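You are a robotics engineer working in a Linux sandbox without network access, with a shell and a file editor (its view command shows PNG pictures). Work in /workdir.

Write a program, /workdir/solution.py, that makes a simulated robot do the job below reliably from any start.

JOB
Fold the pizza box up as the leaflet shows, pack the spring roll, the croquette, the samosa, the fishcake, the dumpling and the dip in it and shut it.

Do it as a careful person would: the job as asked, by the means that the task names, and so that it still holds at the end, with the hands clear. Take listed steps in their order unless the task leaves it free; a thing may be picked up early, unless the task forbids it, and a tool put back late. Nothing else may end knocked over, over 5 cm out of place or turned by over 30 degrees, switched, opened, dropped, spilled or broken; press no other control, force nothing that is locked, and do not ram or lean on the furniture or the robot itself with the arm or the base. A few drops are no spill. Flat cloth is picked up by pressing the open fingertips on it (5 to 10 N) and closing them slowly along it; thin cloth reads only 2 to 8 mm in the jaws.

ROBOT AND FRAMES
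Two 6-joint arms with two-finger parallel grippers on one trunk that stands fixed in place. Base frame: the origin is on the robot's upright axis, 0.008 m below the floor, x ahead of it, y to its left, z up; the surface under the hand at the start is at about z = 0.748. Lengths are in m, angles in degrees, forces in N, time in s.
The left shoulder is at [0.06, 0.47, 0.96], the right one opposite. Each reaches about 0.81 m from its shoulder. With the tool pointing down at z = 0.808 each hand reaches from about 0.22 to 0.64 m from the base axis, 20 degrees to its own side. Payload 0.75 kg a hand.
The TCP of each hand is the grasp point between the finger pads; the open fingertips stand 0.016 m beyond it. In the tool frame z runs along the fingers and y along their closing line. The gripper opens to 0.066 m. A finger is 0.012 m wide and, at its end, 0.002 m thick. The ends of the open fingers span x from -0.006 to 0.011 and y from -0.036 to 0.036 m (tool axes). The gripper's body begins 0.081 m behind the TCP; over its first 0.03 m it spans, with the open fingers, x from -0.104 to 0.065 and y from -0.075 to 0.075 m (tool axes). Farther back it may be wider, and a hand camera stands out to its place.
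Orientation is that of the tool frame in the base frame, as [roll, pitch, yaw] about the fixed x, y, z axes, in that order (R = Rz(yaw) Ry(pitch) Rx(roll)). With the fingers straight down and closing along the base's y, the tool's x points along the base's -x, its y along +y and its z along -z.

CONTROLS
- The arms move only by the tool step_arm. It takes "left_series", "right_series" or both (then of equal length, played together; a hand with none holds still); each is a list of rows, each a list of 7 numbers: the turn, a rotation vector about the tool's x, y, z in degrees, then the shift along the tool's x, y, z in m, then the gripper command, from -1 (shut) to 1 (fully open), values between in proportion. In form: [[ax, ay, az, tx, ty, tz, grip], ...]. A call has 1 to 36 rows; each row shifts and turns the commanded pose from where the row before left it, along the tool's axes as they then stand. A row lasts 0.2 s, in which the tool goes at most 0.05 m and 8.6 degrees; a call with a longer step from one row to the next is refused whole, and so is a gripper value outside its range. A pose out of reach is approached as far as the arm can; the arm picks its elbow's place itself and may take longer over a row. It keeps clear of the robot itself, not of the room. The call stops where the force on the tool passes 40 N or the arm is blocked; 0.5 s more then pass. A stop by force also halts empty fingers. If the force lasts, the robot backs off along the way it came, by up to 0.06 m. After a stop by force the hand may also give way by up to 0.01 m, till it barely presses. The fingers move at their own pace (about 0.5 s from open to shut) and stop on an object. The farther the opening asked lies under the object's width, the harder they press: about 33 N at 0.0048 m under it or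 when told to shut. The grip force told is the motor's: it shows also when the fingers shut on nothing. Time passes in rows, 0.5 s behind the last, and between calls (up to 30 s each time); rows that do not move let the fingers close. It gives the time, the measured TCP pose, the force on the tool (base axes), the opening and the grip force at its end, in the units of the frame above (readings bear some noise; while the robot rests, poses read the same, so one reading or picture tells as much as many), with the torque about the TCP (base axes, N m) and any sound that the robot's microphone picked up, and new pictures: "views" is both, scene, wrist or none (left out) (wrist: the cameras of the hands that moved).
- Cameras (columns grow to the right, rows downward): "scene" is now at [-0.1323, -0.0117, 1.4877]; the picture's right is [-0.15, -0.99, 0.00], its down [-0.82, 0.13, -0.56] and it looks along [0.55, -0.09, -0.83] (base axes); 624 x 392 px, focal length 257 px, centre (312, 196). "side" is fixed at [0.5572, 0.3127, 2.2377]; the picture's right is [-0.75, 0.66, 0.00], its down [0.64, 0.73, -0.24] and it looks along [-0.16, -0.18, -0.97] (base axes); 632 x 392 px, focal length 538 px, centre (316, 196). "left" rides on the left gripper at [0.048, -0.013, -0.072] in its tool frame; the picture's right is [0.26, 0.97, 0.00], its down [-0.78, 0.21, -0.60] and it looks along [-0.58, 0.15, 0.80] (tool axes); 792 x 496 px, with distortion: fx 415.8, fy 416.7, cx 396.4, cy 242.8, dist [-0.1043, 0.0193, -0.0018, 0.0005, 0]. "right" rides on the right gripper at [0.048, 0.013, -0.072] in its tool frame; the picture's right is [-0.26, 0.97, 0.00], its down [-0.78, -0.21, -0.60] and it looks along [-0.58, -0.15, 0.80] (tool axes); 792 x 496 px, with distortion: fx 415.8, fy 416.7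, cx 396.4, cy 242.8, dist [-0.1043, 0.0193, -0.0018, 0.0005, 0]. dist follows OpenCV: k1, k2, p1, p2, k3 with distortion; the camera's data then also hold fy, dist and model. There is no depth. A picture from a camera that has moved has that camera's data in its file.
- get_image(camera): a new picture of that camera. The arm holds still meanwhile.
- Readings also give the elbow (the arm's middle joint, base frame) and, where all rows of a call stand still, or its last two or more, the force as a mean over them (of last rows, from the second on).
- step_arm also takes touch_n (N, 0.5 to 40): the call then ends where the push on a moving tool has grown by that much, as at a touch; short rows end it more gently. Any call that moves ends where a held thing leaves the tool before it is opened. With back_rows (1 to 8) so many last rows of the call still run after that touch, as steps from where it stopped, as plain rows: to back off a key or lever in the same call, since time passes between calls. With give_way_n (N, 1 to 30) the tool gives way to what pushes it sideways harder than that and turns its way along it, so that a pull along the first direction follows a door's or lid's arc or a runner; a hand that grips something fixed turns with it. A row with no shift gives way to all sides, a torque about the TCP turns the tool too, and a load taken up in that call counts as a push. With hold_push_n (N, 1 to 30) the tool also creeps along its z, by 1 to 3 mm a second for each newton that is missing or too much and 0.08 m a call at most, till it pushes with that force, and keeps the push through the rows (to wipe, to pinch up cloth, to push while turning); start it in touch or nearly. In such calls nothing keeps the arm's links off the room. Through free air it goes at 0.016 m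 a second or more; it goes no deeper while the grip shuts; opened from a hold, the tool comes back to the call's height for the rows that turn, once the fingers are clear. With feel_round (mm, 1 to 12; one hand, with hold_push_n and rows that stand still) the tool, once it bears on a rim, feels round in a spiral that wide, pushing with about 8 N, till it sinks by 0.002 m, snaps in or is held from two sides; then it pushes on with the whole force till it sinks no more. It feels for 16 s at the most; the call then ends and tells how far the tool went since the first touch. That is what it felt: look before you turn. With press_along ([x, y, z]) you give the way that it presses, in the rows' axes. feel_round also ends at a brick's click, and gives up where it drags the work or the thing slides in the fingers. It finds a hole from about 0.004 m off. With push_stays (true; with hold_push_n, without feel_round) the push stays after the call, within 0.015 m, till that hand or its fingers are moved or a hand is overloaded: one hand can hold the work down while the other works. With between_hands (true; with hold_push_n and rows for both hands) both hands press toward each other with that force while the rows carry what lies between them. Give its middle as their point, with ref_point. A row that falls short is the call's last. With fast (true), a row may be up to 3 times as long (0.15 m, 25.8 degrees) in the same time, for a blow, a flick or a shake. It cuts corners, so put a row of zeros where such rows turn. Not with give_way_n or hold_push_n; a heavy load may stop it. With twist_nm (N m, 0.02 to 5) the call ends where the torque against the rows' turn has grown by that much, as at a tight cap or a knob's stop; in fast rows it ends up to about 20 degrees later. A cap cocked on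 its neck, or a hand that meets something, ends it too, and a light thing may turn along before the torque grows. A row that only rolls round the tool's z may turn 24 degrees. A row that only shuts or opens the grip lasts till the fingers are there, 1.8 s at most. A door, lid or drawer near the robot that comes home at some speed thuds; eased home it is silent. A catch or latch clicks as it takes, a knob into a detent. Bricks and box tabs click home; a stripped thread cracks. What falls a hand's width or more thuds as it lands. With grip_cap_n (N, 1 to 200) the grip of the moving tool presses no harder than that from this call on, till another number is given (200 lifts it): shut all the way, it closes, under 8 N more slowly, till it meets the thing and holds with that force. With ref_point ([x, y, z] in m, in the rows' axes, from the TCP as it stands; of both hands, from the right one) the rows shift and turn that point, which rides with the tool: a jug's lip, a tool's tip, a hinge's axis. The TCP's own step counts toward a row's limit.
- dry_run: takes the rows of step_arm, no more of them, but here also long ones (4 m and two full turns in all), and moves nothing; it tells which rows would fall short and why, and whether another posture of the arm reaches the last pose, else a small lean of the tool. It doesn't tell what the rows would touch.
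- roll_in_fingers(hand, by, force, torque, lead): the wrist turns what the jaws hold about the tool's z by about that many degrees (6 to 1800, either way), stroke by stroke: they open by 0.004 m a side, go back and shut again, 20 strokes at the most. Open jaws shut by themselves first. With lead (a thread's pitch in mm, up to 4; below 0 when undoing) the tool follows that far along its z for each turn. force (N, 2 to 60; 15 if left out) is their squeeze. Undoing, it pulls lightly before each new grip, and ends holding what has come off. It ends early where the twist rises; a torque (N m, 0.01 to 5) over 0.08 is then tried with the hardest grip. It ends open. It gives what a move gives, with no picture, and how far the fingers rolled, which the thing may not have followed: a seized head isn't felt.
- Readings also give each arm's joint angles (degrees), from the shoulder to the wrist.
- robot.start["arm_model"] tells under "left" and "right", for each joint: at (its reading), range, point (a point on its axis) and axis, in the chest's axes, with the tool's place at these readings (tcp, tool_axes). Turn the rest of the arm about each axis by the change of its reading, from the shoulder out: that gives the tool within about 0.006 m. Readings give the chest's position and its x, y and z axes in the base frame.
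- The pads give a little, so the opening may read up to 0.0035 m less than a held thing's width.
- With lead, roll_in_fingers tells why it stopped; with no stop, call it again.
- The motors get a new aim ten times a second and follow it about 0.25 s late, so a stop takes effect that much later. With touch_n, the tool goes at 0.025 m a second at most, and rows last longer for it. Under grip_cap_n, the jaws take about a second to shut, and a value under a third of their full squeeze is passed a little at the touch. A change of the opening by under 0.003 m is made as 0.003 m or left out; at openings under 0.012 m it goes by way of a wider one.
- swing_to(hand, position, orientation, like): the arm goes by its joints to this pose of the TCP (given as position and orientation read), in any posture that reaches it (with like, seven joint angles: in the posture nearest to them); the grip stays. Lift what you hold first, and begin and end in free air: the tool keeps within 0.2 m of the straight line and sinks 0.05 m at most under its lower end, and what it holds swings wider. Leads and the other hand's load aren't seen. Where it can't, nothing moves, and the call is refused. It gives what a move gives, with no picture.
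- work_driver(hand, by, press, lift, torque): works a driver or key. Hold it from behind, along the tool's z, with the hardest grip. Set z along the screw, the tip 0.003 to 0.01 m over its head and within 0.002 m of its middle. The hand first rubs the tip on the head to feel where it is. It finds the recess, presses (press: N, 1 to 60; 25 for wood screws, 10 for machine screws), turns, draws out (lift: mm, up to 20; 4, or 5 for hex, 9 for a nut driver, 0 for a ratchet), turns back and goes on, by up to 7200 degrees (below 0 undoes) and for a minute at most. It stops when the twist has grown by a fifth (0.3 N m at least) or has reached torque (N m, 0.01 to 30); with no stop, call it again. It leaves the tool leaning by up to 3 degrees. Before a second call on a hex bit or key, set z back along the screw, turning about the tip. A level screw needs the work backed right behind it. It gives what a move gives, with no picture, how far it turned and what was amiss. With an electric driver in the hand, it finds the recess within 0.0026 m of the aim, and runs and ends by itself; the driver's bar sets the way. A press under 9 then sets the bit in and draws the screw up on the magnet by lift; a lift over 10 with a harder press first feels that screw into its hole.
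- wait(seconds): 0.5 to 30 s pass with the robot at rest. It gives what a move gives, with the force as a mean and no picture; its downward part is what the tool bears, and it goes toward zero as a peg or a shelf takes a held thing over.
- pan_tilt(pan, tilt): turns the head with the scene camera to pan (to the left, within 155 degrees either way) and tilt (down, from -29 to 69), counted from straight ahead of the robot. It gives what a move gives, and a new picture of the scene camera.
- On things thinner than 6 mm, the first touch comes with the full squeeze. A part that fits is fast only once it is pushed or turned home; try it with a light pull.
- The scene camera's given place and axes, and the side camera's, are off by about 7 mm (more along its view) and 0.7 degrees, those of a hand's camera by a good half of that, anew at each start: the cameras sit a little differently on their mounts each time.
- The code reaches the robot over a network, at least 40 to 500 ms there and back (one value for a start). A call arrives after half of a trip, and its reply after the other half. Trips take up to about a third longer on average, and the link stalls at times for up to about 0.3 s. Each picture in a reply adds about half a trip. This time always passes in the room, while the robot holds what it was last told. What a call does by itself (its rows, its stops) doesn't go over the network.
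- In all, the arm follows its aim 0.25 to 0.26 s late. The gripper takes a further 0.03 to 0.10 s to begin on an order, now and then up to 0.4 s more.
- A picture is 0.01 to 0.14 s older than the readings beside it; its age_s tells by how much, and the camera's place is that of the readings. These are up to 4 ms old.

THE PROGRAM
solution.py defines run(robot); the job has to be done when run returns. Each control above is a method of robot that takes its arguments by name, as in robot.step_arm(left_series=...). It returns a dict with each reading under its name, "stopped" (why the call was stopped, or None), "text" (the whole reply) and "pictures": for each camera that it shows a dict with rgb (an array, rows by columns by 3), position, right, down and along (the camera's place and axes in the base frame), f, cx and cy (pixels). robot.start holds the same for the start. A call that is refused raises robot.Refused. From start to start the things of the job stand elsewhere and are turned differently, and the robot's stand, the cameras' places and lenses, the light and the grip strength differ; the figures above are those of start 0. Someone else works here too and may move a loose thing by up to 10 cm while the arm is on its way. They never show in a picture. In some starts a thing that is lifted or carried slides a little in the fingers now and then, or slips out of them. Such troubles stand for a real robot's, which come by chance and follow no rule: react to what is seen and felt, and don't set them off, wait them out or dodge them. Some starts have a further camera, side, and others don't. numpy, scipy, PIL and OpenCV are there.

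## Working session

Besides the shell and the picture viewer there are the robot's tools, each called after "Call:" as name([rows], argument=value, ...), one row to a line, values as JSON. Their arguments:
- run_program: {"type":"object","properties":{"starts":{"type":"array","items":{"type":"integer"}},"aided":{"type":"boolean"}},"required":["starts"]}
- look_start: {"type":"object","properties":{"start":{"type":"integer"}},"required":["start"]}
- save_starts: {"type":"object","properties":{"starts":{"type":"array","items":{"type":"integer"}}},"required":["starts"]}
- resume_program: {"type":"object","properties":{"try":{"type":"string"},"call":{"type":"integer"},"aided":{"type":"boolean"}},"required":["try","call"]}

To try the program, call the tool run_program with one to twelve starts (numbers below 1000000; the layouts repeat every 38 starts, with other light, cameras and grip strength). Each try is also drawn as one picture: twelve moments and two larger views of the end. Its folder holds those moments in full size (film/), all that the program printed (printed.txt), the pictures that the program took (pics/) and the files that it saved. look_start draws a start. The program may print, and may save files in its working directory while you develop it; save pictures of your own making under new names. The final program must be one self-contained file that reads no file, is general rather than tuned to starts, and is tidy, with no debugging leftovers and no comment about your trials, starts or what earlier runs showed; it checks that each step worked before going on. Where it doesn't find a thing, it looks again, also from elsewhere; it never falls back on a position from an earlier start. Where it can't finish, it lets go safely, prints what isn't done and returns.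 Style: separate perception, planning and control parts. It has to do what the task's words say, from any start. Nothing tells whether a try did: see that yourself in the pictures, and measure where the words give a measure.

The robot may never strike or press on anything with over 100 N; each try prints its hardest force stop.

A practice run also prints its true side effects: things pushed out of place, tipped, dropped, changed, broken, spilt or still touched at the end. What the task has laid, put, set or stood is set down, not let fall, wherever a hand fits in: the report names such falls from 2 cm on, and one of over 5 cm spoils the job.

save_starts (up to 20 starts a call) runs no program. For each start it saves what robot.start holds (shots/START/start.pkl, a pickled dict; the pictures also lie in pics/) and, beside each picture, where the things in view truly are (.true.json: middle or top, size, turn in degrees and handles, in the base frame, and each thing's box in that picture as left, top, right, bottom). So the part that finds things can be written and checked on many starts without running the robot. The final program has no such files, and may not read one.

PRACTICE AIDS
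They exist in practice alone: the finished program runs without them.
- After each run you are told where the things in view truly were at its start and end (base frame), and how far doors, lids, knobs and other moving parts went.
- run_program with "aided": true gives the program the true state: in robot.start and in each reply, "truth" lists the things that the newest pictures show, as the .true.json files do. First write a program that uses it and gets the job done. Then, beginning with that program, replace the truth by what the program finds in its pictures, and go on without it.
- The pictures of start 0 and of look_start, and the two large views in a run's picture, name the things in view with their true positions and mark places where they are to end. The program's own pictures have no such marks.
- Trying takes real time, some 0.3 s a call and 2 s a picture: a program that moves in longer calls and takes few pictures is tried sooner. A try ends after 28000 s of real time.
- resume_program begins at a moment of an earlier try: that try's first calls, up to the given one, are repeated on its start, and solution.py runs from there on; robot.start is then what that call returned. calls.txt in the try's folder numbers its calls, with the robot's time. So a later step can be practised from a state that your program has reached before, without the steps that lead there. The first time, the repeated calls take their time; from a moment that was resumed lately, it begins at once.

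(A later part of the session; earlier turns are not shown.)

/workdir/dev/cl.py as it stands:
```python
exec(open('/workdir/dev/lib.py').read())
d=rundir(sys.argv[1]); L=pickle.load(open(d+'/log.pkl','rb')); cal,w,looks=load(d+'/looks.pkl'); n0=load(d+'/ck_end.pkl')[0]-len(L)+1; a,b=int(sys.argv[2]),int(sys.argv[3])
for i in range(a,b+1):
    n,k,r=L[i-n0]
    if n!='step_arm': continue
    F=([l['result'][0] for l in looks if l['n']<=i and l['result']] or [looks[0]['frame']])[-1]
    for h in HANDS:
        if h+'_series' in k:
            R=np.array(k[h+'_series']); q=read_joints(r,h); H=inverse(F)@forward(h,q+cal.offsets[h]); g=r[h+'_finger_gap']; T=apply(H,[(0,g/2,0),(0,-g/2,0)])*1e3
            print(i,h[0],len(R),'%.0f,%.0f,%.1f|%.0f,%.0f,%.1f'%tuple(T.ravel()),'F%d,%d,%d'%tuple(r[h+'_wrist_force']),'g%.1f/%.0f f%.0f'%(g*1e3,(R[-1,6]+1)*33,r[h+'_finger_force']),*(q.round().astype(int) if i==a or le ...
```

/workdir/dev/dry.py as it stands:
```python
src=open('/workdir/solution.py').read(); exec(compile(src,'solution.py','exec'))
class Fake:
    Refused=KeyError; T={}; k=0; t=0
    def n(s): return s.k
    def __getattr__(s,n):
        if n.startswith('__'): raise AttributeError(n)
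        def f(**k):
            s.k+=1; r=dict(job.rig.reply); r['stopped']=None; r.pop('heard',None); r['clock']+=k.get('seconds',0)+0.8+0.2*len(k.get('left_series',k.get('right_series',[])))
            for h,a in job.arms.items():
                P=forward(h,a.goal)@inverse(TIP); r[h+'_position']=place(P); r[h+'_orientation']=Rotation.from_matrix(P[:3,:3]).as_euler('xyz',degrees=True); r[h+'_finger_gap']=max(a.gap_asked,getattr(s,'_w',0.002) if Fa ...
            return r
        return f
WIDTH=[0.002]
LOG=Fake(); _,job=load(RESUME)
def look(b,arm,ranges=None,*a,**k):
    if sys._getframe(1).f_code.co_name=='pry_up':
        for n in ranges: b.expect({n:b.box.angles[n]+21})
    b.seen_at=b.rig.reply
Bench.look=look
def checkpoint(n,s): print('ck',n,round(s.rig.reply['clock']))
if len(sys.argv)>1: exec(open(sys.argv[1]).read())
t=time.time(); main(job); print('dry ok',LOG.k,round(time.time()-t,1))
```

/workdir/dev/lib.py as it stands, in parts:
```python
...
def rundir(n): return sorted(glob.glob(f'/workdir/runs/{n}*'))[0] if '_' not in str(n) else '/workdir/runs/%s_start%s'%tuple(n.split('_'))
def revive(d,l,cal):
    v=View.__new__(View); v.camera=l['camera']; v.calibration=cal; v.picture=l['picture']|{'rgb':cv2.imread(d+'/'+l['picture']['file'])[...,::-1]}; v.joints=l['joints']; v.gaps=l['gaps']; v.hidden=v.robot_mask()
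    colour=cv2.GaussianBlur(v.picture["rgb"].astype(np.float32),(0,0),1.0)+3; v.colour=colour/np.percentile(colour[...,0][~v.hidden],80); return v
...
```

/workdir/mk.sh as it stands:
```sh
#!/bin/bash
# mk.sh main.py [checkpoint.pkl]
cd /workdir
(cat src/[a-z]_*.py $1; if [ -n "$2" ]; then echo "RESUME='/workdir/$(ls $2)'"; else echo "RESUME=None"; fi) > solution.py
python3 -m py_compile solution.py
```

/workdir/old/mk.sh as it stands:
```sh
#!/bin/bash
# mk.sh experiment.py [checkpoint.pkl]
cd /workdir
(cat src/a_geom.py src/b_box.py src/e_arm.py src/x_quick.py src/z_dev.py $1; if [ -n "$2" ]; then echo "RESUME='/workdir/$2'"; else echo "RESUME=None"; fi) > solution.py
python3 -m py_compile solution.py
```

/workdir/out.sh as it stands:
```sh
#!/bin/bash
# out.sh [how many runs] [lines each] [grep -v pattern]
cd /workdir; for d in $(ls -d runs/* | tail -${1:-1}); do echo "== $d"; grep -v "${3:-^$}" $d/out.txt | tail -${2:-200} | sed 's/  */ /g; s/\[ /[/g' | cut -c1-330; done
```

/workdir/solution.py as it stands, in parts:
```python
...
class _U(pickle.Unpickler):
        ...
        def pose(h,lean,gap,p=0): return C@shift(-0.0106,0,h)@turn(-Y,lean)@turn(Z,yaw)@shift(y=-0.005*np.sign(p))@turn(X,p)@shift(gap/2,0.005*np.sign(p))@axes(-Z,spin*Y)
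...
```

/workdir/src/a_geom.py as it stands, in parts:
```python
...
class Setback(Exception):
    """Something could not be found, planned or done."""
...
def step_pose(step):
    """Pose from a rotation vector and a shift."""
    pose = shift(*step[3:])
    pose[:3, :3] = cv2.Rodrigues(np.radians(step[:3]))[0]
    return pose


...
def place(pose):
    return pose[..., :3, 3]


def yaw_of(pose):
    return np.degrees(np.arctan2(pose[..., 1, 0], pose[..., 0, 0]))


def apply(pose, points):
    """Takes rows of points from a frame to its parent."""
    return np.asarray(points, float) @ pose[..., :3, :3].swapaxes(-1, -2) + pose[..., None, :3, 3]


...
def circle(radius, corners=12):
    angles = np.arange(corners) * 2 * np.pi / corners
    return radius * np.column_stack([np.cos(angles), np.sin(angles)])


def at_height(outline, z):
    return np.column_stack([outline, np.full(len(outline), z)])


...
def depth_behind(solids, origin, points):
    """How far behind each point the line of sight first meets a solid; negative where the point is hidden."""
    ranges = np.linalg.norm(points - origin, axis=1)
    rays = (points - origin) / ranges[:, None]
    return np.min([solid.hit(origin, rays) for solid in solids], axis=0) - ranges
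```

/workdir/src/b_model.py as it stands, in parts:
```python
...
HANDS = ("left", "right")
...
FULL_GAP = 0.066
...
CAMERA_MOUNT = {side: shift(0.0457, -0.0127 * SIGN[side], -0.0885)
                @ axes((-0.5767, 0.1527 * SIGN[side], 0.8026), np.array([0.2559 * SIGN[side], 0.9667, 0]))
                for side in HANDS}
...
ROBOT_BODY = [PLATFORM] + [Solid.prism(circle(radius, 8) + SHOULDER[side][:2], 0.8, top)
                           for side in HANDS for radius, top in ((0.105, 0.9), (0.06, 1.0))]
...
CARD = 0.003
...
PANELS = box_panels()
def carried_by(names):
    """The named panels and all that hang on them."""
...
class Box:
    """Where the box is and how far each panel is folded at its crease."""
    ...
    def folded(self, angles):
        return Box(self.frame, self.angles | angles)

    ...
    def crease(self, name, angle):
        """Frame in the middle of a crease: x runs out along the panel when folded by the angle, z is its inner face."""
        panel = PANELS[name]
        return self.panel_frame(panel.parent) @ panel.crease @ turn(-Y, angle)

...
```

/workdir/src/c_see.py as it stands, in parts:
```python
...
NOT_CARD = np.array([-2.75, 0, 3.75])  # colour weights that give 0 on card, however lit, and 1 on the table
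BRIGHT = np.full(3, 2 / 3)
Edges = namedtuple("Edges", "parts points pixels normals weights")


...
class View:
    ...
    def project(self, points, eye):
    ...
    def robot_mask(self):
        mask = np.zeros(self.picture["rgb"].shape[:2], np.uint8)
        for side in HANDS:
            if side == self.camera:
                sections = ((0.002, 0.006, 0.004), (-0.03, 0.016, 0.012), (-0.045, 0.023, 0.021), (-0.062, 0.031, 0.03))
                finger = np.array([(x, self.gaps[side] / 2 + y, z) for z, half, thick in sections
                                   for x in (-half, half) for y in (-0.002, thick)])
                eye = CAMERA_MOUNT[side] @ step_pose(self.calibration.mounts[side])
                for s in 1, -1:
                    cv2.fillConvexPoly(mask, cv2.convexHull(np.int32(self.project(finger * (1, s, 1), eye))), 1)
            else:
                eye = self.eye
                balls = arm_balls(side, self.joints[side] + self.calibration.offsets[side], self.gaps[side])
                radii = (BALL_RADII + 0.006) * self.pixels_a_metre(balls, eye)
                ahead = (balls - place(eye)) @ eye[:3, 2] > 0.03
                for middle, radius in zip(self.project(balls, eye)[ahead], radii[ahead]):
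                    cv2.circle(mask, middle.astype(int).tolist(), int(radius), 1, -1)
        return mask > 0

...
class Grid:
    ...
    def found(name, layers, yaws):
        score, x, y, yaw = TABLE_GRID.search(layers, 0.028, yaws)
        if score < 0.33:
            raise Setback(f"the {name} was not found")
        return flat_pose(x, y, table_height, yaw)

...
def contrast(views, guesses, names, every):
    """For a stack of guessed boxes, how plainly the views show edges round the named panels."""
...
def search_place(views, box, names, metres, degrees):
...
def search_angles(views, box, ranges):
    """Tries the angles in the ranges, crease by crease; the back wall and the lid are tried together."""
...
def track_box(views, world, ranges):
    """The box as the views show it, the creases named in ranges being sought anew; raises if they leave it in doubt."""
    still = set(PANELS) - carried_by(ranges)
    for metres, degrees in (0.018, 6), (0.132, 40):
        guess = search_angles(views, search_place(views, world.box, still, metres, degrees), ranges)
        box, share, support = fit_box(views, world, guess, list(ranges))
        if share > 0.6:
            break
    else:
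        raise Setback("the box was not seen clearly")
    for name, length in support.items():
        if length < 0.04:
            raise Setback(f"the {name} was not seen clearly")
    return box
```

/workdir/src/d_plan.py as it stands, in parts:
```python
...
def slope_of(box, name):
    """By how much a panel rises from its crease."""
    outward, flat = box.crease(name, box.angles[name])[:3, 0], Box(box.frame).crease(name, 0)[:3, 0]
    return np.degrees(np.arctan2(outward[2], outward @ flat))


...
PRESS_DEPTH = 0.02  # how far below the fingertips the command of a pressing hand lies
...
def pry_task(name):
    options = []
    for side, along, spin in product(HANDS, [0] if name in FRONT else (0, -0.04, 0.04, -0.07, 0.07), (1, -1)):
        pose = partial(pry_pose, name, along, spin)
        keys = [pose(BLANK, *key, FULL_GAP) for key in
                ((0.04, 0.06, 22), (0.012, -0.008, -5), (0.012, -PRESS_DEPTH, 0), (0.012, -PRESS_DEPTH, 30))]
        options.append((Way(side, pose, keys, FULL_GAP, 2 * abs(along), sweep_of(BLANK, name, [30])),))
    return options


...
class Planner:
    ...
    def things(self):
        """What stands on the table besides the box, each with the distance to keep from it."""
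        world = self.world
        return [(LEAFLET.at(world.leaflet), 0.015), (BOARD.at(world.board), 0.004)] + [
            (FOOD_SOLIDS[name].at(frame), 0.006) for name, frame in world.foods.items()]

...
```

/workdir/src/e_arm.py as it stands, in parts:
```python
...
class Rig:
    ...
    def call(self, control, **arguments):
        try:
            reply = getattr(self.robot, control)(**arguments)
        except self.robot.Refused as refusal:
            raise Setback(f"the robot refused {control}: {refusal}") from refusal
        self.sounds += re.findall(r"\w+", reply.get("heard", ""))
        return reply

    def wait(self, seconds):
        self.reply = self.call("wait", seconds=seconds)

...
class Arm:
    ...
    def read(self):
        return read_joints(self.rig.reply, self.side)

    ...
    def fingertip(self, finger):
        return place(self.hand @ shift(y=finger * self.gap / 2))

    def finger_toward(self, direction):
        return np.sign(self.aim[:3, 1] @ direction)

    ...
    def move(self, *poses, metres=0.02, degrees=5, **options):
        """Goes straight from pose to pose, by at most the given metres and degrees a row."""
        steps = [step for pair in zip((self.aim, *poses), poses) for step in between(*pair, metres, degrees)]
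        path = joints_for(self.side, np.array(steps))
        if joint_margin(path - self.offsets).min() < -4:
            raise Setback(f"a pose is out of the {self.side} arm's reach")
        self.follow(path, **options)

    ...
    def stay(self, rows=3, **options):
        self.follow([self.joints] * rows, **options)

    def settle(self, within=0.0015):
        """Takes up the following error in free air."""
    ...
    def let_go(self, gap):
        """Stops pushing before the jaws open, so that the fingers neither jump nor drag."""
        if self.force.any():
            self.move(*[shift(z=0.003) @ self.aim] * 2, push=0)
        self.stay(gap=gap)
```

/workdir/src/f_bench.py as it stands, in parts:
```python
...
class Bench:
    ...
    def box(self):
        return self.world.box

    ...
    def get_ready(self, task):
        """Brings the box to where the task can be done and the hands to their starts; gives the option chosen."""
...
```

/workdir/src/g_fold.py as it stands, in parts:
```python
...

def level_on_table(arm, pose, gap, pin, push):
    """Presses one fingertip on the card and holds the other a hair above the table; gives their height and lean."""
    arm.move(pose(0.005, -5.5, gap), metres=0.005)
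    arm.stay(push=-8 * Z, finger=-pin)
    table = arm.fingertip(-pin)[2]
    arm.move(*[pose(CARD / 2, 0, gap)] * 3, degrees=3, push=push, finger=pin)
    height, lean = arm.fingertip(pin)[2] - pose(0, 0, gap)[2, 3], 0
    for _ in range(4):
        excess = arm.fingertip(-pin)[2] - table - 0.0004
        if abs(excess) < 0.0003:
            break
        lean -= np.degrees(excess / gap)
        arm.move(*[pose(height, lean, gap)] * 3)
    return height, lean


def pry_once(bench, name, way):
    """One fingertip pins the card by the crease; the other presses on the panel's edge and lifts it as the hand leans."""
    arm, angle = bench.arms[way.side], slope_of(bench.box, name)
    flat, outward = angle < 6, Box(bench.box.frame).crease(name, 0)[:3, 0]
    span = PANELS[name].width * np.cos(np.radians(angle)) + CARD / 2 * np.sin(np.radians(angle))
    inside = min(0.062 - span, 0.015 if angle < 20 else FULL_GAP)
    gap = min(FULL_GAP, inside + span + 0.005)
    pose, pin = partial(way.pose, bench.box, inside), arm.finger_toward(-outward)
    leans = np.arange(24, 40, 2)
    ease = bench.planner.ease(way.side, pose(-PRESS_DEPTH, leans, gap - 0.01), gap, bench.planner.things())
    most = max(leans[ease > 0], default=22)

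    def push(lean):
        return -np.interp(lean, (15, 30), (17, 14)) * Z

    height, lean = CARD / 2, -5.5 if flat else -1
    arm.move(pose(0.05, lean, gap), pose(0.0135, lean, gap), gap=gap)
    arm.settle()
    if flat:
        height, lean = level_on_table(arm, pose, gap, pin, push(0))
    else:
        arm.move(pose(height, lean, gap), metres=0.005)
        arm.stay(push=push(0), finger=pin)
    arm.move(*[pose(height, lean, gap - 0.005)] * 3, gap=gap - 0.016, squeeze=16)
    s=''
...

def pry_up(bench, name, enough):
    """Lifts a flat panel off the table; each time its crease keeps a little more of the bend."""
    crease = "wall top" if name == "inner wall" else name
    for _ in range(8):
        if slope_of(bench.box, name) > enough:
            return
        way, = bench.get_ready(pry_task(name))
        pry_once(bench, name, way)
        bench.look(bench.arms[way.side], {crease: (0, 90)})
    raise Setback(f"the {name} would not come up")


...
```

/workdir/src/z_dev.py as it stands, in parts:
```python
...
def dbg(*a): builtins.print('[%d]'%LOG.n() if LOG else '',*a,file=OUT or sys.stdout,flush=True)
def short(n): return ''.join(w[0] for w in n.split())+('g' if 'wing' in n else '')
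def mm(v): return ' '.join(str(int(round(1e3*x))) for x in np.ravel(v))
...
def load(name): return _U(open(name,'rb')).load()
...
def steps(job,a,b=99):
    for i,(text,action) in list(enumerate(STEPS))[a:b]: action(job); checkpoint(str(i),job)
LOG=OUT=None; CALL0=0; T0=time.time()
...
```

Call:
resume_program(try="058_start10", call=58, aided=true)

```text
start 10: the program ran to its end; ended at 287 s after 185 calls; force stops 0; side effects: none; picture: runs/064_start10/film.png
truly, at the start (base frame, m): pizza box middle [0.253, 0.247, 0.742], turned 2.0 degrees; spring roll middle [0.339, -0.047, 0.762], turned -157.0 degrees; pizza box inside top [0.253, 0.248, 0.743], turned 2.0 degrees; croquette middle [0.324, -0.124, 0.763], turned -166.0 degrees; samosa middle [0.41, -0.11, 0.761], turned -151.0 degrees; fishcake middle [0.345, -0.201, 0.759], turned -161.0 degrees; dumpling middle [0.43, -0.188, 0.763], turned -169.0 degrees; dip middle [0.415, -0.267, 0.766], turned -146.0 degrees; pizza box wall top middle [0.258, 0.086, 0.742], turned to -0.0 degrees (shut 90.0, open 0.0); pizza box front wall middle [0.257, 0.114, 0.742], turned to -0.0 degrees (shut 90.0, open 0.0); pizza box inner wall middle [0.259, 0.057, 0.742], turned to 0.0 degrees (shut 90.0, open 0.0); pizza box right front ear middle [0.384, 0.118, 0.742], turned to -0.0 degrees (shut 90.0, open 0.0); chopping board middle [0.378, -0.158, 0.745], turned -161.0 degrees; pizza box left front ear middle [0.13, 0.11, 0.742], turned to -0.0 degrees (shut 90.0, open 0.0); pizza box right side middle [0.38, 0.251, 0.742], turned to 0.0 degrees (shut 90.0, open 0.0); pizza box left side middle [0.126, 0.243, 0.742], turned to -0.0 degrees (shut 90.0, open 0.0)
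truly, at the end (base frame, m): pizza box middle [0.238, 0.248, 0.742], turned 3.0 degrees; spring roll middle [0.339, -0.047, 0.762], turned -157.0 degrees; pizza box inside top [0.238, 0.25, 0.744], turned 3.0 degrees; croquette middle [0.324, -0.124, 0.763], turned -166.0 degrees; samosa middle [0.41, -0.11, 0.761], turned -151.0 degrees; fishcake middle [0.345, -0.201, 0.759], turned -161.0 degrees; dumpling middle [0.43, -0.188, 0.763], turned -169.0 degrees; dip middle [0.415, -0.267, 0.766], turned -146.0 degrees; pizza box right side middle [0.365, 0.255, 0.742], turned to -0.0 degrees (shut 90.0, open 0.0); pizza box right front ear middle [0.372, 0.122, 0.742], turned to 0.1 degrees (shut 90.0, open 0.0); pizza box right back ear middle [0.358, 0.386, 0.742], turned to 0.5 degrees (shut 90.0, open 0.0); pizza box front wall middle [0.245, 0.116, 0.742], turned to 0.1 degrees (shut 90.0, open 0.0); pizza box back wall middle [0.232, 0.38, 0.742], turned to -0.0 degrees (shut 90.0, open 0.0); pizza box leaflet middle [0.626, 0.233, 0.873], turned -91.0 degrees; pizza box wall top middle [0.247, 0.087, 0.742], turned to -0.0 degrees (shut 90.0, open 0.0); pizza box inner wall middle [0.248, 0.059, 0.742], turned to -0.0 degrees (shut 90.0, open 0.0)
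truly, parts that move: pizza box wall top turns from 90 (shut) to 0 (open) degrees: -0 at the start, -0 to -0 on the way, -0 at the end; pizza box front wall turns from 90 (shut) to 0 (open) degrees: -0 at the start, -0 to 0.1 on the way, 0.1 at the end; pizza box inner wall turns from 90 (shut) to 0 (open) degrees: 0 at the start, 0 to 0 on the way, -0 at the end; pizza box right front ear turns from 90 (shut) to 0 (open) degrees: -0 at the start, -0 to 0.1 on the way, 0.1 at the end; pizza box left front ear turns from 90 (shut) to 0 (open) degrees: -0 at the start, -0 to -0 on the way, -0 at the end; pizza box right side turns from 90 (shut) to 0 (open) degrees: 0 at the start, -0.1 to 12.4 on the way, -0 at the end; pizza box left side turns from 90 (shut) to 0 (open) degrees: -0 at the start, -0 to 0.1 on the way, 0 at the end; pizza box back wall turns from 90 (shut) to 0 (open) degrees: -0 at the start, -0 to -0 on the way, -0 at the end
```

```bash
cd /workdir; ./out.sh 1 100 look
```

```text
== runs/064_start10
[63] ready l[fs,0,1]
[78] 14 0 20 z-0.1 [0.1 d-0.0 g60.5 f13][4.6 d-1.4 g58.6 f13][9.3 d-1.7 g58.2 f11][12.4 d-1.5 g57.6 f10] pin 4.3
[99] 14 8 20 z0.6 [0.3 d0.5 g64.3 f13][-0.0 d2.6 g55.5 f5][-0.0 d6.0 g52.8 f0] pin 4.3
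[122] 14 -8 20 z0.5 [0.5 d0.0 g63.4 f13][2.4 d0.6 g60.9 f12][0.5 d6.1 g52.1 f0] pin 4.4
[144] 14 0 -20 z0.8 [0.1 d0.3 g62.9 f13][2.9 d0.6 g62.7 f12][7.9 d0.6 g62.5 f12][11.2 d1.0 g62.3 f12] pin 4.9
[168] 14 8 -20 z0.2 [0.2 d0.1 g61.9 f13][3.5 d1.0 g59.5 f11][7.7 d1.3 g58.6 f11][10.7 d1.1 g58.4 f11] pin 4.7
[190] 14 -8 -20 z0.4 [0.5 d0.1 g61.7 f12][7.1 d-3.1 g61.4 f12][0.2 d6.1 g52.5 f0] pin 4.9
[212] 9 8 20 z0.5 [-0.0 d-0.1 g61.4 f8][-0.0 d2.4 g55.5 f4][-0.0 d6.3 g52.9 f0] pin 4.2
[235] 9 -8 20 z-0.1 [0.3 d-0.1 g63.5 f8][2.3 d0.8 g63.3 f7][7.0 d0.6 g63.3 f7][-0.0 d8.7 g53.4 f0] pin 4.5
[243] CK end t=287 real=192
```

```bash
cd /workdir; cat > /tmp/main.py <<'E'
def main(b):
    name='far side'; way,=b.get_ready(pry_task(name)); arm=b.arms[way.side]
    for trial,(cap,clear,inward,hold) in enumerate([(10,-.0003,2,0),(11,-.0003,0,0),(9,-.0003,4,0),(10,-.0003,2,0),(12,-.0003,2,0),(10,-.0003,2,0),(10,-.0003,2,30),(10,-.0003,2,30)]):
        outward=Box(b.box.frame).crease(name,0)[:3,0]; gap=FULL_GAP; pose,pin=partial(way.pose,b.box,0.0106),arm.finger_toward(-outward); push=-17*Z-inward*outward
        arm.move(pose(0.0135,-5.5,gap),gap=gap); arm.settle(0.0015); arm.move(pose(0.005,-5.5,gap),metres=0.005); arm.stay(push=-8*Z,finger=-pin); table=arm.fingertip(-pin)[2]
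        arm.move(*[pose(CARD/2,0,gap)]*3,degrees=3,push=push,finger=pin); h,lean=arm.fingertip(pin)[2]-pose(0,0,gap)[2,3],0
        lean-=np.degrees((arm.fingertip(-pin)[2]-table-0.0012)/gap); arm.move(*[pose(h,lean,gap)]*3)
        lean-=np.degrees((arm.fingertip(-pin)[2]-table-clear)/gap); arm.move(*[pose(h,lean,gap)]*3); s='z%.1f '%((arm.fingertip(-pin)[2]-table)*1e3)
        def st():
            b.rig.call('get_image',camera='left'); a=LOG.T[name]['now']; z=(arm.fingertip(-pin)[2]-table)*1e3
            return '[%.1f d%.1f g%.1f f%.0f]'%(a,z-51.4*np.sin(np.radians(a)),arm.gap*1e3,b.rig.reply['left_finger_force'])
        arm.move(*[pose(h,lean,gap-0.005)]*3,gap=gap-0.013,squeeze=cap); s+=st()
        for l in (4.5,) if hold else (4,6,8):
            arm.move(*[pose(h,l,arm.gap-0.0005)]*2,degrees=1.5,gap=0); s+=st()
            if arm.gap<0.05: break
        if hold: b.rig.wait(hold); s+=st()
        arm.let_go(FULL_GAP); s+=st(); dbg(cap,clear,inward,hold,s); arm.move(way.pose(b.box,-0.02,0.06,-5,gap)); b.look(arm,{name:(0,16)})
E
./mk.sh /tmp/main.py runs/058_start10/ck_0.pkl
```

```text
(no output)
```

Call:
resume_program(try="058_start10", call=58, aided=true)

```text
start 10: the program ran to its end; ended at 337 s after 189 calls; force stops 0; side effects: none; picture: runs/065_start10/film.png
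truly, at the start (base frame, m): pizza box middle [0.253, 0.247, 0.742], turned 2.0 degrees; spring roll middle [0.339, -0.047, 0.762], turned -157.0 degrees; pizza box inside top [0.253, 0.248, 0.743], turned 2.0 degrees; croquette middle [0.324, -0.124, 0.763], turned -166.0 degrees; samosa middle [0.41, -0.11, 0.761], turned -151.0 degrees; fishcake middle [0.345, -0.201, 0.759], turned -161.0 degrees; dumpling middle [0.43, -0.188, 0.763], turned -169.0 degrees; dip middle [0.415, -0.267, 0.766], turned -146.0 degrees; pizza box wall top middle [0.258, 0.086, 0.742], turned to -0.0 degrees (shut 90.0, open 0.0); pizza box front wall middle [0.257, 0.114, 0.742], turned to -0.0 degrees (shut 90.0, open 0.0); pizza box inner wall middle [0.259, 0.057, 0.742], turned to 0.0 degrees (shut 90.0, open 0.0); pizza box right front ear middle [0.384, 0.118, 0.742], turned to -0.0 degrees (shut 90.0, open 0.0); chopping board middle [0.378, -0.158, 0.745], turned -161.0 degrees; pizza box left front ear middle [0.13, 0.11, 0.742], turned to -0.0 degrees (shut 90.0, open 0.0); pizza box right side middle [0.38, 0.251, 0.742], turned to 0.0 degrees (shut 90.0, open 0.0); pizza box left side middle [0.126, 0.243, 0.742], turned to -0.0 degrees (shut 90.0, open 0.0)
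truly, at the end (base frame, m): pizza box middle [0.231, 0.249, 0.742], turned 3.0 degrees; spring roll middle [0.339, -0.047, 0.762], turned -157.0 degrees; pizza box inside top [0.231, 0.251, 0.744], turned 3.0 degrees; croquette middle [0.324, -0.124, 0.763], turned -166.0 degrees; samosa middle [0.41, -0.11, 0.761], turned -151.0 degrees; fishcake middle [0.345, -0.201, 0.759], turned -161.0 degrees; dumpling middle [0.43, -0.188, 0.763], turned -169.0 degrees; dip middle [0.415, -0.267, 0.766], turned -146.0 degrees; pizza box right side middle [0.358, 0.256, 0.742], turned to 0.3 degrees (shut 90.0, open 0.0); pizza box right front ear middle [0.366, 0.124, 0.742], turned to 0.0 degrees (shut 90.0, open 0.0); pizza box right back ear middle [0.35, 0.388, 0.742], turned to 0.0 degrees (shut 90.0, open 0.0); pizza box front wall middle [0.239, 0.117, 0.742], turned to 0.0 degrees (shut 90.0, open 0.0); pizza box back wall middle [0.223, 0.381, 0.742], turned to -0.0 degrees (shut 90.0, open 0.0); pizza box leaflet middle [0.626, 0.233, 0.873], turned -91.0 degrees; pizza box wall top middle [0.241, 0.088, 0.742], turned to -0.0 degrees (shut 90.0, open 0.0); pizza box inner wall middle [0.242, 0.06, 0.742], turned to 0.0 degrees (shut 90.0, open 0.0)
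truly, parts that move: pizza box wall top turns from 90 (shut) to 0 (open) degrees: -0 at the start, -0 to -0 on the way, -0 at the end; pizza box front wall turns from 90 (shut) to 0 (open) degrees: -0 at the start, -0 to 0.1 on the way, 0 at the end; pizza box inner wall turns from 90 (shut) to 0 (open) degrees: 0 at the start, 0 to 0 on the way, 0 at the end; pizza box right front ear turns from 90 (shut) to 0 (open) degrees: -0 at the start, -0 to -0 on the way, 0 at the end; pizza box left front ear turns from 90 (shut) to 0 (open) degrees: -0 at the start, -0 to -0 on the way, -0 at the end; pizza box right side turns from 90 (shut) to 0 (open) degrees: 0 at the start, 0 to 13.3 on the way, 0.3 at the end; pizza box left side turns from 90 (shut) to 0 (open) degrees: -0 at the start, -0 to -0 on the way, -0 at the end; pizza box back wall turns from 90 (shut) to 0 (open) degrees: -0 at the start, -0 to -0 on the way, -0 at the end
```

```bash
cd /workdir; ./out.sh 1 100 look;  ./out.sh 1 4
```

```text
== runs/065_start10
[63] ready l[fs,0,1]
[80] 10 -0.0003 2 0 z-0.2 [0.1 d-0.2 g57.6 f10][7.5 d0.3 g55.5 f8][9.8 d0.3 g55.4 f11][12.0 d0.3 g55.3 f10][0.0 d14.8 g65.9 f0]
[105] 11 -0.0003 0 0 z-0.3 [0.3 d-0.1 g61.4 f10][8.5 d0.1 g61.2 f10][10.6 d-0.1 g61.1 f10][13.3 d0.1 g60.9 f11][0.0 d16.3 g66.0 f0]
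[128] 9 -0.0003 4 0 z-0.2 [0.0 d0.0 g63.3 f8][7.8 d-0.0 g61.9 f8][10.2 d0.1 g61.8 f7][12.7 d0.0 g61.7 f8][0.0 d14.3 g66.0 f0]
[151] 10 -0.0003 2 0 z-0.3 [0.1 d-0.1 g62.6 f11][7.0 d0.4 g58.8 f9][0.1 d5.9 g35.6 f0][0.1 d13.7 g65.7 f0]
[174] 12 -0.0003 2 0 z-0.3 [0.3 d-0.1 g57.4 f9][7.6 d0.1 g56.1 f11][9.9 d0.3 g56.0 f10][11.7 d0.3 g55.9 f11][0.0 d13.2 g65.9 f0]
[197] 10 -0.0003 2 0 z0.1 [0.1 d-0.2 g61.8 f10][8.3 d0.0 g61.5 f9][10.4 d-0.1 g61.3 f9][13.1 d-0.2 g61.2 f8][0.0 d12.4 g66.0 f0]
[220] 10 -0.0003 2 30 z-0.1 [0.3 d0.1 g60.6 f8][8.8 d0.1 g60.3 f10][8.8 d0.1 g60.1 f10][0.4 d9.9 g66.0 f0]
[242] 10 -0.0003 2 30 z-0.2 [0.6 d-0.4 g63.3 f9][9.1 d-0.5 g62.9 f10][9.0 d-0.6 g62.7 f10][0.3 d12.5 g65.9 f0]
[247] CK end t=336 real=246
== runs/065_start10
[225] look 7 box 235 246 y3.5 err 1 -2 0 -0.5 t0 fs=1/0
[242] 10 -0.0003 2 30 z-0.2 [0.6 d-0.4 g63.3 f9][9.1 d-0.5 g62.9 f10][9.0 d-0.6 g62.7 f10][0.3 d12.5 g65.9 f0]
[247] look 8 box 232 247 y3.3 err 1 -2 0 0.3 t0 fs=1/0
[247] CK end t=336 real=246
```

```bash
cd /workdir; cat > dev/curve.py <<'E'
exec(open('/workdir/dev/lib.py').read())
d=rundir(sys.argv[1]); cal,w,looks=load(d+'/looks.pkl'); l=looks[int(sys.argv[2])]; w.box=Box(l['frame'],l['angles']); views=[revive(d,v,cal) for v in l['views']]; R=l['ranges']
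b=search_place(views,w.box,set(PANELS)-carried_by(R),0.018,6); print(place(b.frame),yaw_of(b.frame))
for n,(lo,hi) in R.items():
    A=np.arange(lo,hi+1,6.0); print(n,A.astype(int))
    for v in views: print(v.camera,contrast([v],b.folded({n:A}),carried_by([n]),1).round().astype(int))
E
python3 dev/curve.py 062_10 1
```

```text
[0.272 0.239 0.742] 1.690798399425136
far side [ 0  6 12 18 24 30 36 42 48 54 60 66 72 78 84 90]
left [-10 -10 -12 -13 -15 -16 -16 -16 -16 -16 -16 -15 -15 -14 -11   9]
right [-17 -19 -20 -20 -21 -22 -21 -19 -18 -14 -10   8  21  24  25  21]
scene [ 6  4  2  2  2  1  1  2  2  2  2  3  5  8 16 20]
```

```bash
cd /workdir; cat > dev/reg.py <<'E'
exec(open('/workdir/dev/lib.py').read())
from multiprocessing import Pool
_fb=fit_box; SH=[]
def fit_box(*a,**k):
    r=_fb(*a,**k); SH.append(round(r[1],2)); return r
def one(a):
    r,i=a; d=rundir(r); cal,w,looks=load(d+'/looks.pkl'); l=looks[i]; w.box=Box(l['frame'],l['angles']); views=[revive(d,v,cal) for v in l['views']]; SH.clear(); t=time.time(); T=l['truth']
    try: b=track_box(views,w,l['ranges'])
    except Setback as e: return r,i,'FAIL '+str(e),list(SH),time.time()-t
    bad=''
    for n in l['ranges']:
        if n in T and abs(T[n]['now']-b.angles[n])>4: bad+=' %s=%d/%d'%(short(n),b.angles[n],T[n]['now'])
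    if 'pizza box' in T:
        e=(place(b.frame)-T['pizza box']['centre'])[:2]; e0=np.median([(place(k['result'][0])-k['truth']['pizza box']['centre'])[:2] for k in looks if k['result'] and 'pizza box' in k['truth']],0)
        if np.linalg.norm(e-e0)>0.0035: bad+=' pos '+mm(e-e0)
    return r,i,bad,list(SH),time.time()-t
if __name__=='__main__':
    J=[]
    for a in sys.argv[1:]:
        r,_,k=a.partition(':'); n=len(load(rundir(r)+'/looks.pkl')[2]); J+=[(r,i) for i in (eval('np.r_[%s]'%k) if k else range(n))]
    R=Pool(2).map(one,J,1)
    for r,i,bad,sh,t in R:
        if bad or len(R)<12: print(r,i,bad,*sh)
    print(len(R),'looks; share pct',np.percentile([max(x[3]) for x in R if not x[2]] or [0],[0,10,50,90]),'time %.1f'%np.mean([x[4] for x in R]))
E
python3 - <<'E'
import sys; sys.path.insert(0,'dev'); from ed import *
rep("""        mask = np.zeros(self.picture["rgb"].shape[:2], np.uint8)
        for side in HANDS:
            if side == self.camera:""","""        mask, eye = np.zeros(self.picture["rgb"].shape[:2], np.uint8), self.eye
        far = apply(eye, 2 * FIELD)
        for pixel in self.project(far[depth_behind(ROBOT_BODY, place(eye), far) < 0], eye).astype(int).tolist():
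            cv2.circle(mask, pixel, 6, 1, -1)
        for side in HANDS:
            if side == self.camera:""")
rep("""                eye = CAMERA_MOUNT[side] @ step_pose(self.calibration.mounts[side])
                for s in 1, -1:
                    cv2.fillConvexPoly(mask, cv2.convexHull(np.int32(self.project(finger * (1, s, 1), eye))), 1)
            else:
                eye = self.eye
""","""                mount = CAMERA_MOUNT[side] @ step_pose(self.calibration.mounts[side])
                for s in 1, -1:
                    cv2.fillConvexPoly(mask, cv2.convexHull(np.int32(self.project(finger * (1, s, 1), mount))), 1)
            else:
""")
rep("""BRIGHT = np.full(3, 2 / 3)
""","""BRIGHT = np.full(3, 2 / 3)
FIELD = at_height(list(product(np.arange(-1.3, 1.3, 0.016), np.arange(-0.85, 0.85, 0.016))), 1)  # rays through a picture
""")
E
python3 dev/curve.py 062_10 1; OMP_NUM_THREADS=1 python3 dev/reg.py 062_10 058_10 058_23
```

```text
[0.248 0.238 0.742] 1.690798399425136
far side [ 0  6 12 18 24 30 36 42 48 54 60 66 72 78 84 90]
left [16 26 23 19 15 12  9  9 10 11 12 12 12  4  3  5]
right [36 36 36 33 29 28 27 26 26 24 19 18 17 13 13 15]
scene [19 19 18 18 18 17 17 18 18 18 17 16 16 16 12 12]
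058_10 2  fs=24/6 0.87
058_23 13  fs=12/18 0.94
058_23 14  fs=20/28 0.89
058_23 15  fs=12/35 pos -4 -3 0.88
35 looks; share pct [0.69 0.89 0.95 0.96] time 0.4
```

```bash
cd /workdir; python3 - <<'E'
import sys; sys.path.insert(0,'dev'); from ed import *
span("    still = set(PANELS) - carried_by(ranges)\n","    for name, length in support.items():",'''    def fit(metres, degrees):
        guess = search_place(views, world.box, set(PANELS) - carried_by(ranges), metres, degrees)
        return fit_box(views, world, search_angles(views, guess, ranges), list(ranges))

    fits = [fit(0, 0), fit(0.018, 6)]
    if max(share for _, share, _ in fits) < 0.7:
        fits.append(fit(0.132, 40))
    box, share, support = max(fits, key=lambda found: found[1])
    if share < 0.6:
        raise Setback("the box was not seen clearly")
''')
rep("((0.04, 0.06, 22), (0.012, -0.008, -5)","((-0.02, 0.06, -8), (0.012, -0.008, -5)")
span("def level_on_table", "def pry_up", '''def level_on_table(arm, pose, gap, pin, push):
    """Presses one fingertip on the card and lets the other just touch the table; gives their height and lean."""
    arm.move(pose(0.005, -5.5, gap), metres=0.005)
    arm.stay(push=-8 * Z, finger=-pin)
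    table = arm.fingertip(-pin)[2]
    arm.move(*[pose(CARD / 2, 0, gap)] * 3, degrees=3, push=push, finger=pin)
    height, lean = arm.fingertip(pin)[2] - pose(0, 0, gap)[2, 3], 0
    for wanted in 0.0012, -0.0003:
        lean -= np.degrees((arm.fingertip(-pin)[2] - table - wanted) / gap)
        arm.move(*[pose(height, lean, gap)] * 3)
    return height, lean


def pry_once(bench, name, way, squeeze):
    """One fingertip pins the card by the crease; the other presses on the panel's edge and lifts it as the hand leans."""
    arm, angle = bench.arms[way.side], slope_of(bench.box, name)
    flat, outward = angle < 10, Box(bench.box.frame).crease(name, 0)[:3, 0]
    span = PANELS[name].width * np.cos(np.radians(angle)) + CARD / 2 * np.sin(np.radians(angle))
    inside = min(0.062 - span, 0.015 if angle < 20 else FULL_GAP)
    gap = min(FULL_GAP, inside + span + 0.005)
    pose, pin = partial(way.pose, bench.box, inside), arm.finger_toward(-outward)
    leans = np.arange(24, 40, 2)
    ease = bench.planner.ease(way.side, pose(-PRESS_DEPTH, leans, gap - 0.01), gap, bench.planner.things())

    def push(lean):
        return -np.interp(lean, (15, 30), (17, 14)) * Z - 2 * outward

    height, lean = CARD / 2, -5.5 if flat else -1
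    arm.move(pose(0.05, lean, gap), pose(0.0135, lean, gap), gap=gap)
    arm.settle()
    if flat:
        height, lean = level_on_table(arm, pose, gap, pin, push(0))
    else:
        arm.move(pose(height, lean, gap), metres=0.005)
        arm.stay(push=push(0), finger=pin)
    arm.move(*[pose(height, lean, gap - 0.005)] * 3, gap=gap - 0.013, squeeze=squeeze)
    st=lambda:'[%d g%.1f f%.0f F%d]'%(lean,arm.gap*1e3,bench.rig.reply[arm.side+'_finger_force'],bench.rig.reply[arm.side+'_wrist_force'][2]) #DBG
    s=st() #DBG
    for lean in np.linspace(lean, max(leans[ease > 0], default=22), 7)[1:]:
        gap = arm.gap
        arm.move(*[pose(height, lean, gap - 0.0005)] * 2, degrees=2, gap=gap - 0.009, squeeze=squeeze, push=push(lean))
        s+=st() #DBG
        if arm.gap < gap - 0.007:
            break
    dbg(s) #DBG
    arm.move(pose(height + 0.003, lean, arm.gap + 0.002), gap=arm.gap + 0.002, push=0)
    arm.move(pose(height + 0.003, lean, FULL_GAP), metres=0.005, gap=FULL_GAP)
    arm.move(pose(0.06, 0, FULL_GAP), bench.box.frame @ way.keys[0])


''')
rep("    for _ in range(8):\n        if slope_of","    for squeeze in (10, 10, 9, 11, 8, 12) * 2:\n        if slope_of")
rep("pry_once(bench, name, way)\n","pry_once(bench, name, way, squeeze)\n")
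E
OMP_NUM_THREADS=1 python3 dev/reg.py 062_10 058_10 058_23; cat > /tmp/main.py <<'E'
def main(b):
    steps(b,1,3)
    pry_up(b,'inner wall',27); checkpoint('pried',b)
E
./mk.sh /tmp/main.py runs/058_start10/ck_0.pkl; python3 dev/dry.py 2>&1 | grep -v " F" | cut -c1-150 | tail -22
```

```text
058_10 2  fs=24/6 0.84 0.87
058_23 13  fs=11/18 0.94 0.94
058_23 14  fs=23/28 0.9 0.89
35 looks; share pct [0.69  0.892 0.95  0.96 ] time 1.4
[1] ready l[fs,0,1]
[12] ready l[fs,0,1]
[20] MOVE l[fs,0,0,1] to 262 250 16
[29] ready l[fs,-0.05,-20,1]
[42] MOVE l[fs,-0.05,-30,1] to 406 425 -24
[52] ready l[ns,-0.07,1]
[63] ready l[ns,-0.07,1]
[72] ready l[ns,0.05,-20,1]
ck 1 306
[85] MOVE l[fs,-0.05,-30,-1] to 358 375 0
[101] ready l[nfe,-0.005,-90,-1,0.04] r[-0.07,270,-0.19,45]
[109] ready l[ffe,0.005,90,-1,0.04] r[-0.07,270,-0.19,45]
[117] ready l[nbe,0.005,90,1,0.04] r[-0.07,270,-0.19,45]
[125] ready l[fbe,-0.005,-90,1,0.04] r[-0.07,270,-0.19,45]
ck 2 500
[138] ready l[iw,0,-1]
[149] ready l[iw,0,-1]
ck pried 546
dry ok 157 4.8
```

Call:
resume_program(try="058_start10", call=58, aided=true)

```text
start 10: the program ran to its end; ended at 321 s after 182 calls; force stops 1, the hardest at 46 N; side effects: pizza box is still touched; picture: runs/066_start10/film.png
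truly, at the start (base frame, m): pizza box middle [0.253, 0.247, 0.742], turned 2.0 degrees; spring roll middle [0.339, -0.047, 0.762], turned -157.0 degrees; pizza box inside top [0.253, 0.248, 0.743], turned 2.0 degrees; croquette middle [0.324, -0.124, 0.763], turned -166.0 degrees; samosa middle [0.41, -0.11, 0.761], turned -151.0 degrees; fishcake middle [0.345, -0.201, 0.759], turned -161.0 degrees; dumpling middle [0.43, -0.188, 0.763], turned -169.0 degrees; dip middle [0.415, -0.267, 0.766], turned -146.0 degrees; pizza box wall top middle [0.258, 0.086, 0.742], turned to -0.0 degrees (shut 90.0, open 0.0); pizza box front wall middle [0.257, 0.114, 0.742], turned to -0.0 degrees (shut 90.0, open 0.0); pizza box inner wall middle [0.259, 0.057, 0.742], turned to 0.0 degrees (shut 90.0, open 0.0); pizza box right front ear middle [0.384, 0.118, 0.742], turned to -0.0 degrees (shut 90.0, open 0.0); chopping board middle [0.378, -0.158, 0.745], turned -161.0 degrees; pizza box left front ear middle [0.13, 0.11, 0.742], turned to -0.0 degrees (shut 90.0, open 0.0); pizza box right side middle [0.38, 0.251, 0.742], turned to 0.0 degrees (shut 90.0, open 0.0); pizza box left side middle [0.126, 0.243, 0.742], turned to -0.0 degrees (shut 90.0, open 0.0)
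truly, at the end (base frame, m): pizza box middle [0.194, 0.25, 0.742], turned -2.0 degrees; spring roll middle [0.339, -0.047, 0.762], turned -157.0 degrees; pizza box inside top [0.194, 0.251, 0.743], turned -2.0 degrees; croquette middle [0.324, -0.124, 0.763], turned -166.0 degrees; samosa middle [0.41, -0.11, 0.761], turned -151.0 degrees; fishcake middle [0.345, -0.201, 0.759], turned -161.0 degrees; dumpling middle [0.43, -0.188, 0.763], turned -169.0 degrees; dip middle [0.415, -0.267, 0.766], turned -146.0 degrees; pizza box back wall middle [0.197, 0.382, 0.742], turned to 0.0 degrees (shut 90.0, open 0.0); pizza box right back ear middle [0.319, 0.378, 0.757], turned to 0.0 degrees (shut 90.0, open 0.0); pizza box right side middle [0.316, 0.246, 0.758], turned to 37.2 degrees (shut 90.0, open 0.0); pizza box left back ear middle [0.07, 0.385, 0.742], turned to 0.1 degrees (shut 90.0, open 0.0); pizza box left side middle [0.067, 0.253, 0.742], turned to -0.0 degrees (shut 90.0, open 0.0); pizza box lid middle [0.201, 0.509, 0.742], turned to -0.0 degrees (shut 90.0, open 0.0); pizza box front wall middle [0.19, 0.117, 0.742], turned to 0.0 degrees (shut 90.0, open 0.0); pizza box right lid wing middle [0.318, 0.509, 0.742], turned to 0.0 degrees (shut 90.0, open 0.0)
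truly, parts that move: pizza box wall top turns from 90 (shut) to 0 (open) degrees: -0 at the start, -0 to -0 on the way, -0 at the end; pizza box front wall turns from 90 (shut) to 0 (open) degrees: -0 at the start, -0 to 0.2 on the way, 0 at the end; pizza box inner wall turns from 90 (shut) to 0 (open) degrees: 0 at the start, 0 to 0 on the way, -0 at the end; pizza box right front ear turns from 90 (shut) to 0 (open) degrees: -0 at the start, -0 to -0 on the way, -0 at the end; pizza box left front ear turns from 90 (shut) to 0 (open) degrees: -0 at the start, -0 to -0 on the way, -0 at the end; pizza box right side turns from 90 (shut) to 0 (open) degrees: 0 at the start, 0 to 79.1 on the way, 37.2 at the end; pizza box left side turns from 90 (shut) to 0 (open) degrees: -0 at the start, -0 to -0 on the way, -0 at the end; pizza box back wall turns from 90 (shut) to 0 (open) degrees: -0 at the start, -0 to 0.1 on the way, 0 at the end
```

```bash
cd /workdir; ./out.sh 1
```

```text
== runs/066_start10
[63] look 0 box 254 244 y1.7 err 1 -3 0 -0.3 t0
[63] ready l[fs,0,1]
[72] [-2 g62.3 f11 F16][4 g62.0 f10 F18][10 g52.7 f0 F21]
[79] look 1 box 255 244 y1.9 err 0 -2 0 -0.1 t0 fs=1/0
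[79] ready l[fs,0,1]
[88] [-2 g63.0 f9 F17][4 g62.6 f10 F18][10 g53.6 f0 F23]
[95] look 2 box 256 245 y1.4 err 0 -2 0 -0.6 t0 fs=1/0
[95] ready l[fs,0,1]
[106] [-3 g58.6 f8 F16][3 g57.8 f8 F16][10 g57.4 f8 F17][17 g46.7 f0 F18]
[113] look 3 box 253 244 y1.6 err 0 -2 0 -0.4 t0 fs=1/0
[113] ready l[fs,0,1]
[127] [-2 g62.5 f10 F16][3 g62.1 f11 F17][10 g61.7 f10 F21][17 g51.5 f0 F21]
[134] look 4 box 251 245 y1.5 err 0 -2 0 -0.5 t0 fs=2/1
[134] ready l[fs,0,1]
[148] [-2 g61.8 f6 F13][3 g61.3 f6 F19][10 g60.9 f7 F17][17 g52.5 f0 F19]
[155] look 5 box 251 245 y1.6 err 0 -2 0 -0.4 t0 fs=2/2
[155] ready l[fs,0,1]
[166] [-2 g61.1 f10 F17][4 g60.8 f11 F20][11 g60.2 f11 F22][17 g59.5 f11 F24][24 g48.3 f0 F13]
[173] look 6 box 243 247 y0.4 err 1 -2 0 0.4 t0 fs=11/12
[173] ready l[fs,0,1]
[184] [-1 g63.9 f9 F20][5 g63.3 f10 F24][12 g62.3 f11 F26][18 g61.2 f8 F28][25 g55.7 f6 F20][31 g49.7 f4 F15][38 g47.3 f9 F22]
[191] look 7 box 227 248 y-1.0 err 0 -2 0 -0.0 t0 fs=19/20
[191] ready l[fs,0,1]
[202] [-1 g60.0 f9 F19][5 g59.0 f9 F16][12 g57.8 f9 F21][18 g52.9 f8 F15][25 g46.2 f3 F11][31 g43.8 f10 F20][38 g43.8 f10 F22]
[209] look 8 box 210 249 y-1.6 err 0 -2 0 0.4 t0 fs=26/28
[214] look 9 box 210 248 y-1.6 err 0 -3 0 0.4 t0
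[214] ready l[fs,0.07,1]
[226] [-1 g59.6 f8 F26][4 g58.4 f9 F28][10 g56.9 f7 F34][15 g55.1 f8 F38][21 g53.2 f7 F32][26 g48.4 f7 F16][32 g40.9 f3 F15]
[233] look 10 box 194 248 y-1.7 err 0 -2 0 0.3 t0 fs=37/37
[233] MOVE l[0.04,180] to 250 250 -2
[238] look 11 box 192 248 y-1.6 err -2 -2 0 0.4 t0
[240] STOPPED stopped in row 3 (left hand): the force on the tool passed its limit at 46 N (the readings are from after the 
[240] EXC [('steps', 1817), ('fold_sides', 1706), ('pry_up', 1685), ('get_ready', 1554), ('move_box', 1614), ('stay', 1422), ('follow', 1401)] Setback('the left arm was held up: stopped in row 3 (left hand): the force on the tool passed its limit at 46 N (the readings are from after the stop); the commanded pose is now the measu
[240] CK end t=321 real=243
```

```bash
cd /workdir; python3 dev/cl.py 066_10 215 228 q; python3 dev/cl.py 066_10 234 240 q
```

```text
215 l 4 150,69,13.3|84,69,14.3 F0,0,2 g66.0/66 f0 -30 19 129 0 33 65 
216 l 1 154,69,13.7|88,69,14.6 F-3,1,2 g66.0/66 f0 -30 19 128 0 34 65 
217 l 1 153,71,12.0|87,71,13.1 F0,0,1 g66.0/66 f0 -29 19 128 0 34 65 
218 l 3 152,72,1.4|86,72,2.7 F-1,0,9 g66.0/66 f0 -29 21 129 0 32 65 
219 l 3 152,72,1.4|86,72,2.7 F2,0,33 g66.0/66 f0 -29 21 129 0 32 66 
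220 l 3 146,72,1.8|86,72,2.7 F2,0,26 g59.6/53 f8 -30 21 129 0 31 65 
221 l 4 145,72,7.2|86,72,2.8 F1,1,28 g58.4/51 f9 -31 19 133 6 25 58 
222 l 4 143,72,12.8|87,72,2.9 F0,0,34 g56.9/49 f7 -34 17 137 18 19 44 
223 l 4 140,73,17.5|87,72,2.7 F-4,1,38 g55.1/48 f8 -37 15 141 40 15 19 
224 l 4 136,73,21.8|86,72,2.7 F-4,3,32 g53.2/46 f7 -39 15 145 73 14 -15 
225 l 4 132,73,25.2|89,73,3.6 F3,3,16 g48.4/44 f7 -42 15 148 100 18 -45 
226 l 4 127,72,25.2|92,72,3.6 F6,0,15 g40.9/39 f3 -46 16 150 115 24 -64 
227 l 1 125,73,28.8|87,72,4.9 F2,0,1 g45.1/43 f5 -47 16 151 114 25 -63 
228 l 3 142,70,38.3|86,70,3.8 F-2,0,-1 g65.9/66 f0 -45 15 149 110 23 -57 
234 l 15 40,38,67.4|40,104,67.6 F4,-2,-1 g66.0/66 f0 -41 -2 145 1 38 143 
239 l 5 40,39,2.6|39,105,2.9 F-3,4,33 g65.9/66 f0 -42 12 147 2 21 142 
240 l 3 39,39,2.8|39,105,2.9 F0,0,3 g65.8/66 f0 -41 12 147 1 21 142 stopped in row 3 (left hand): the force 
```

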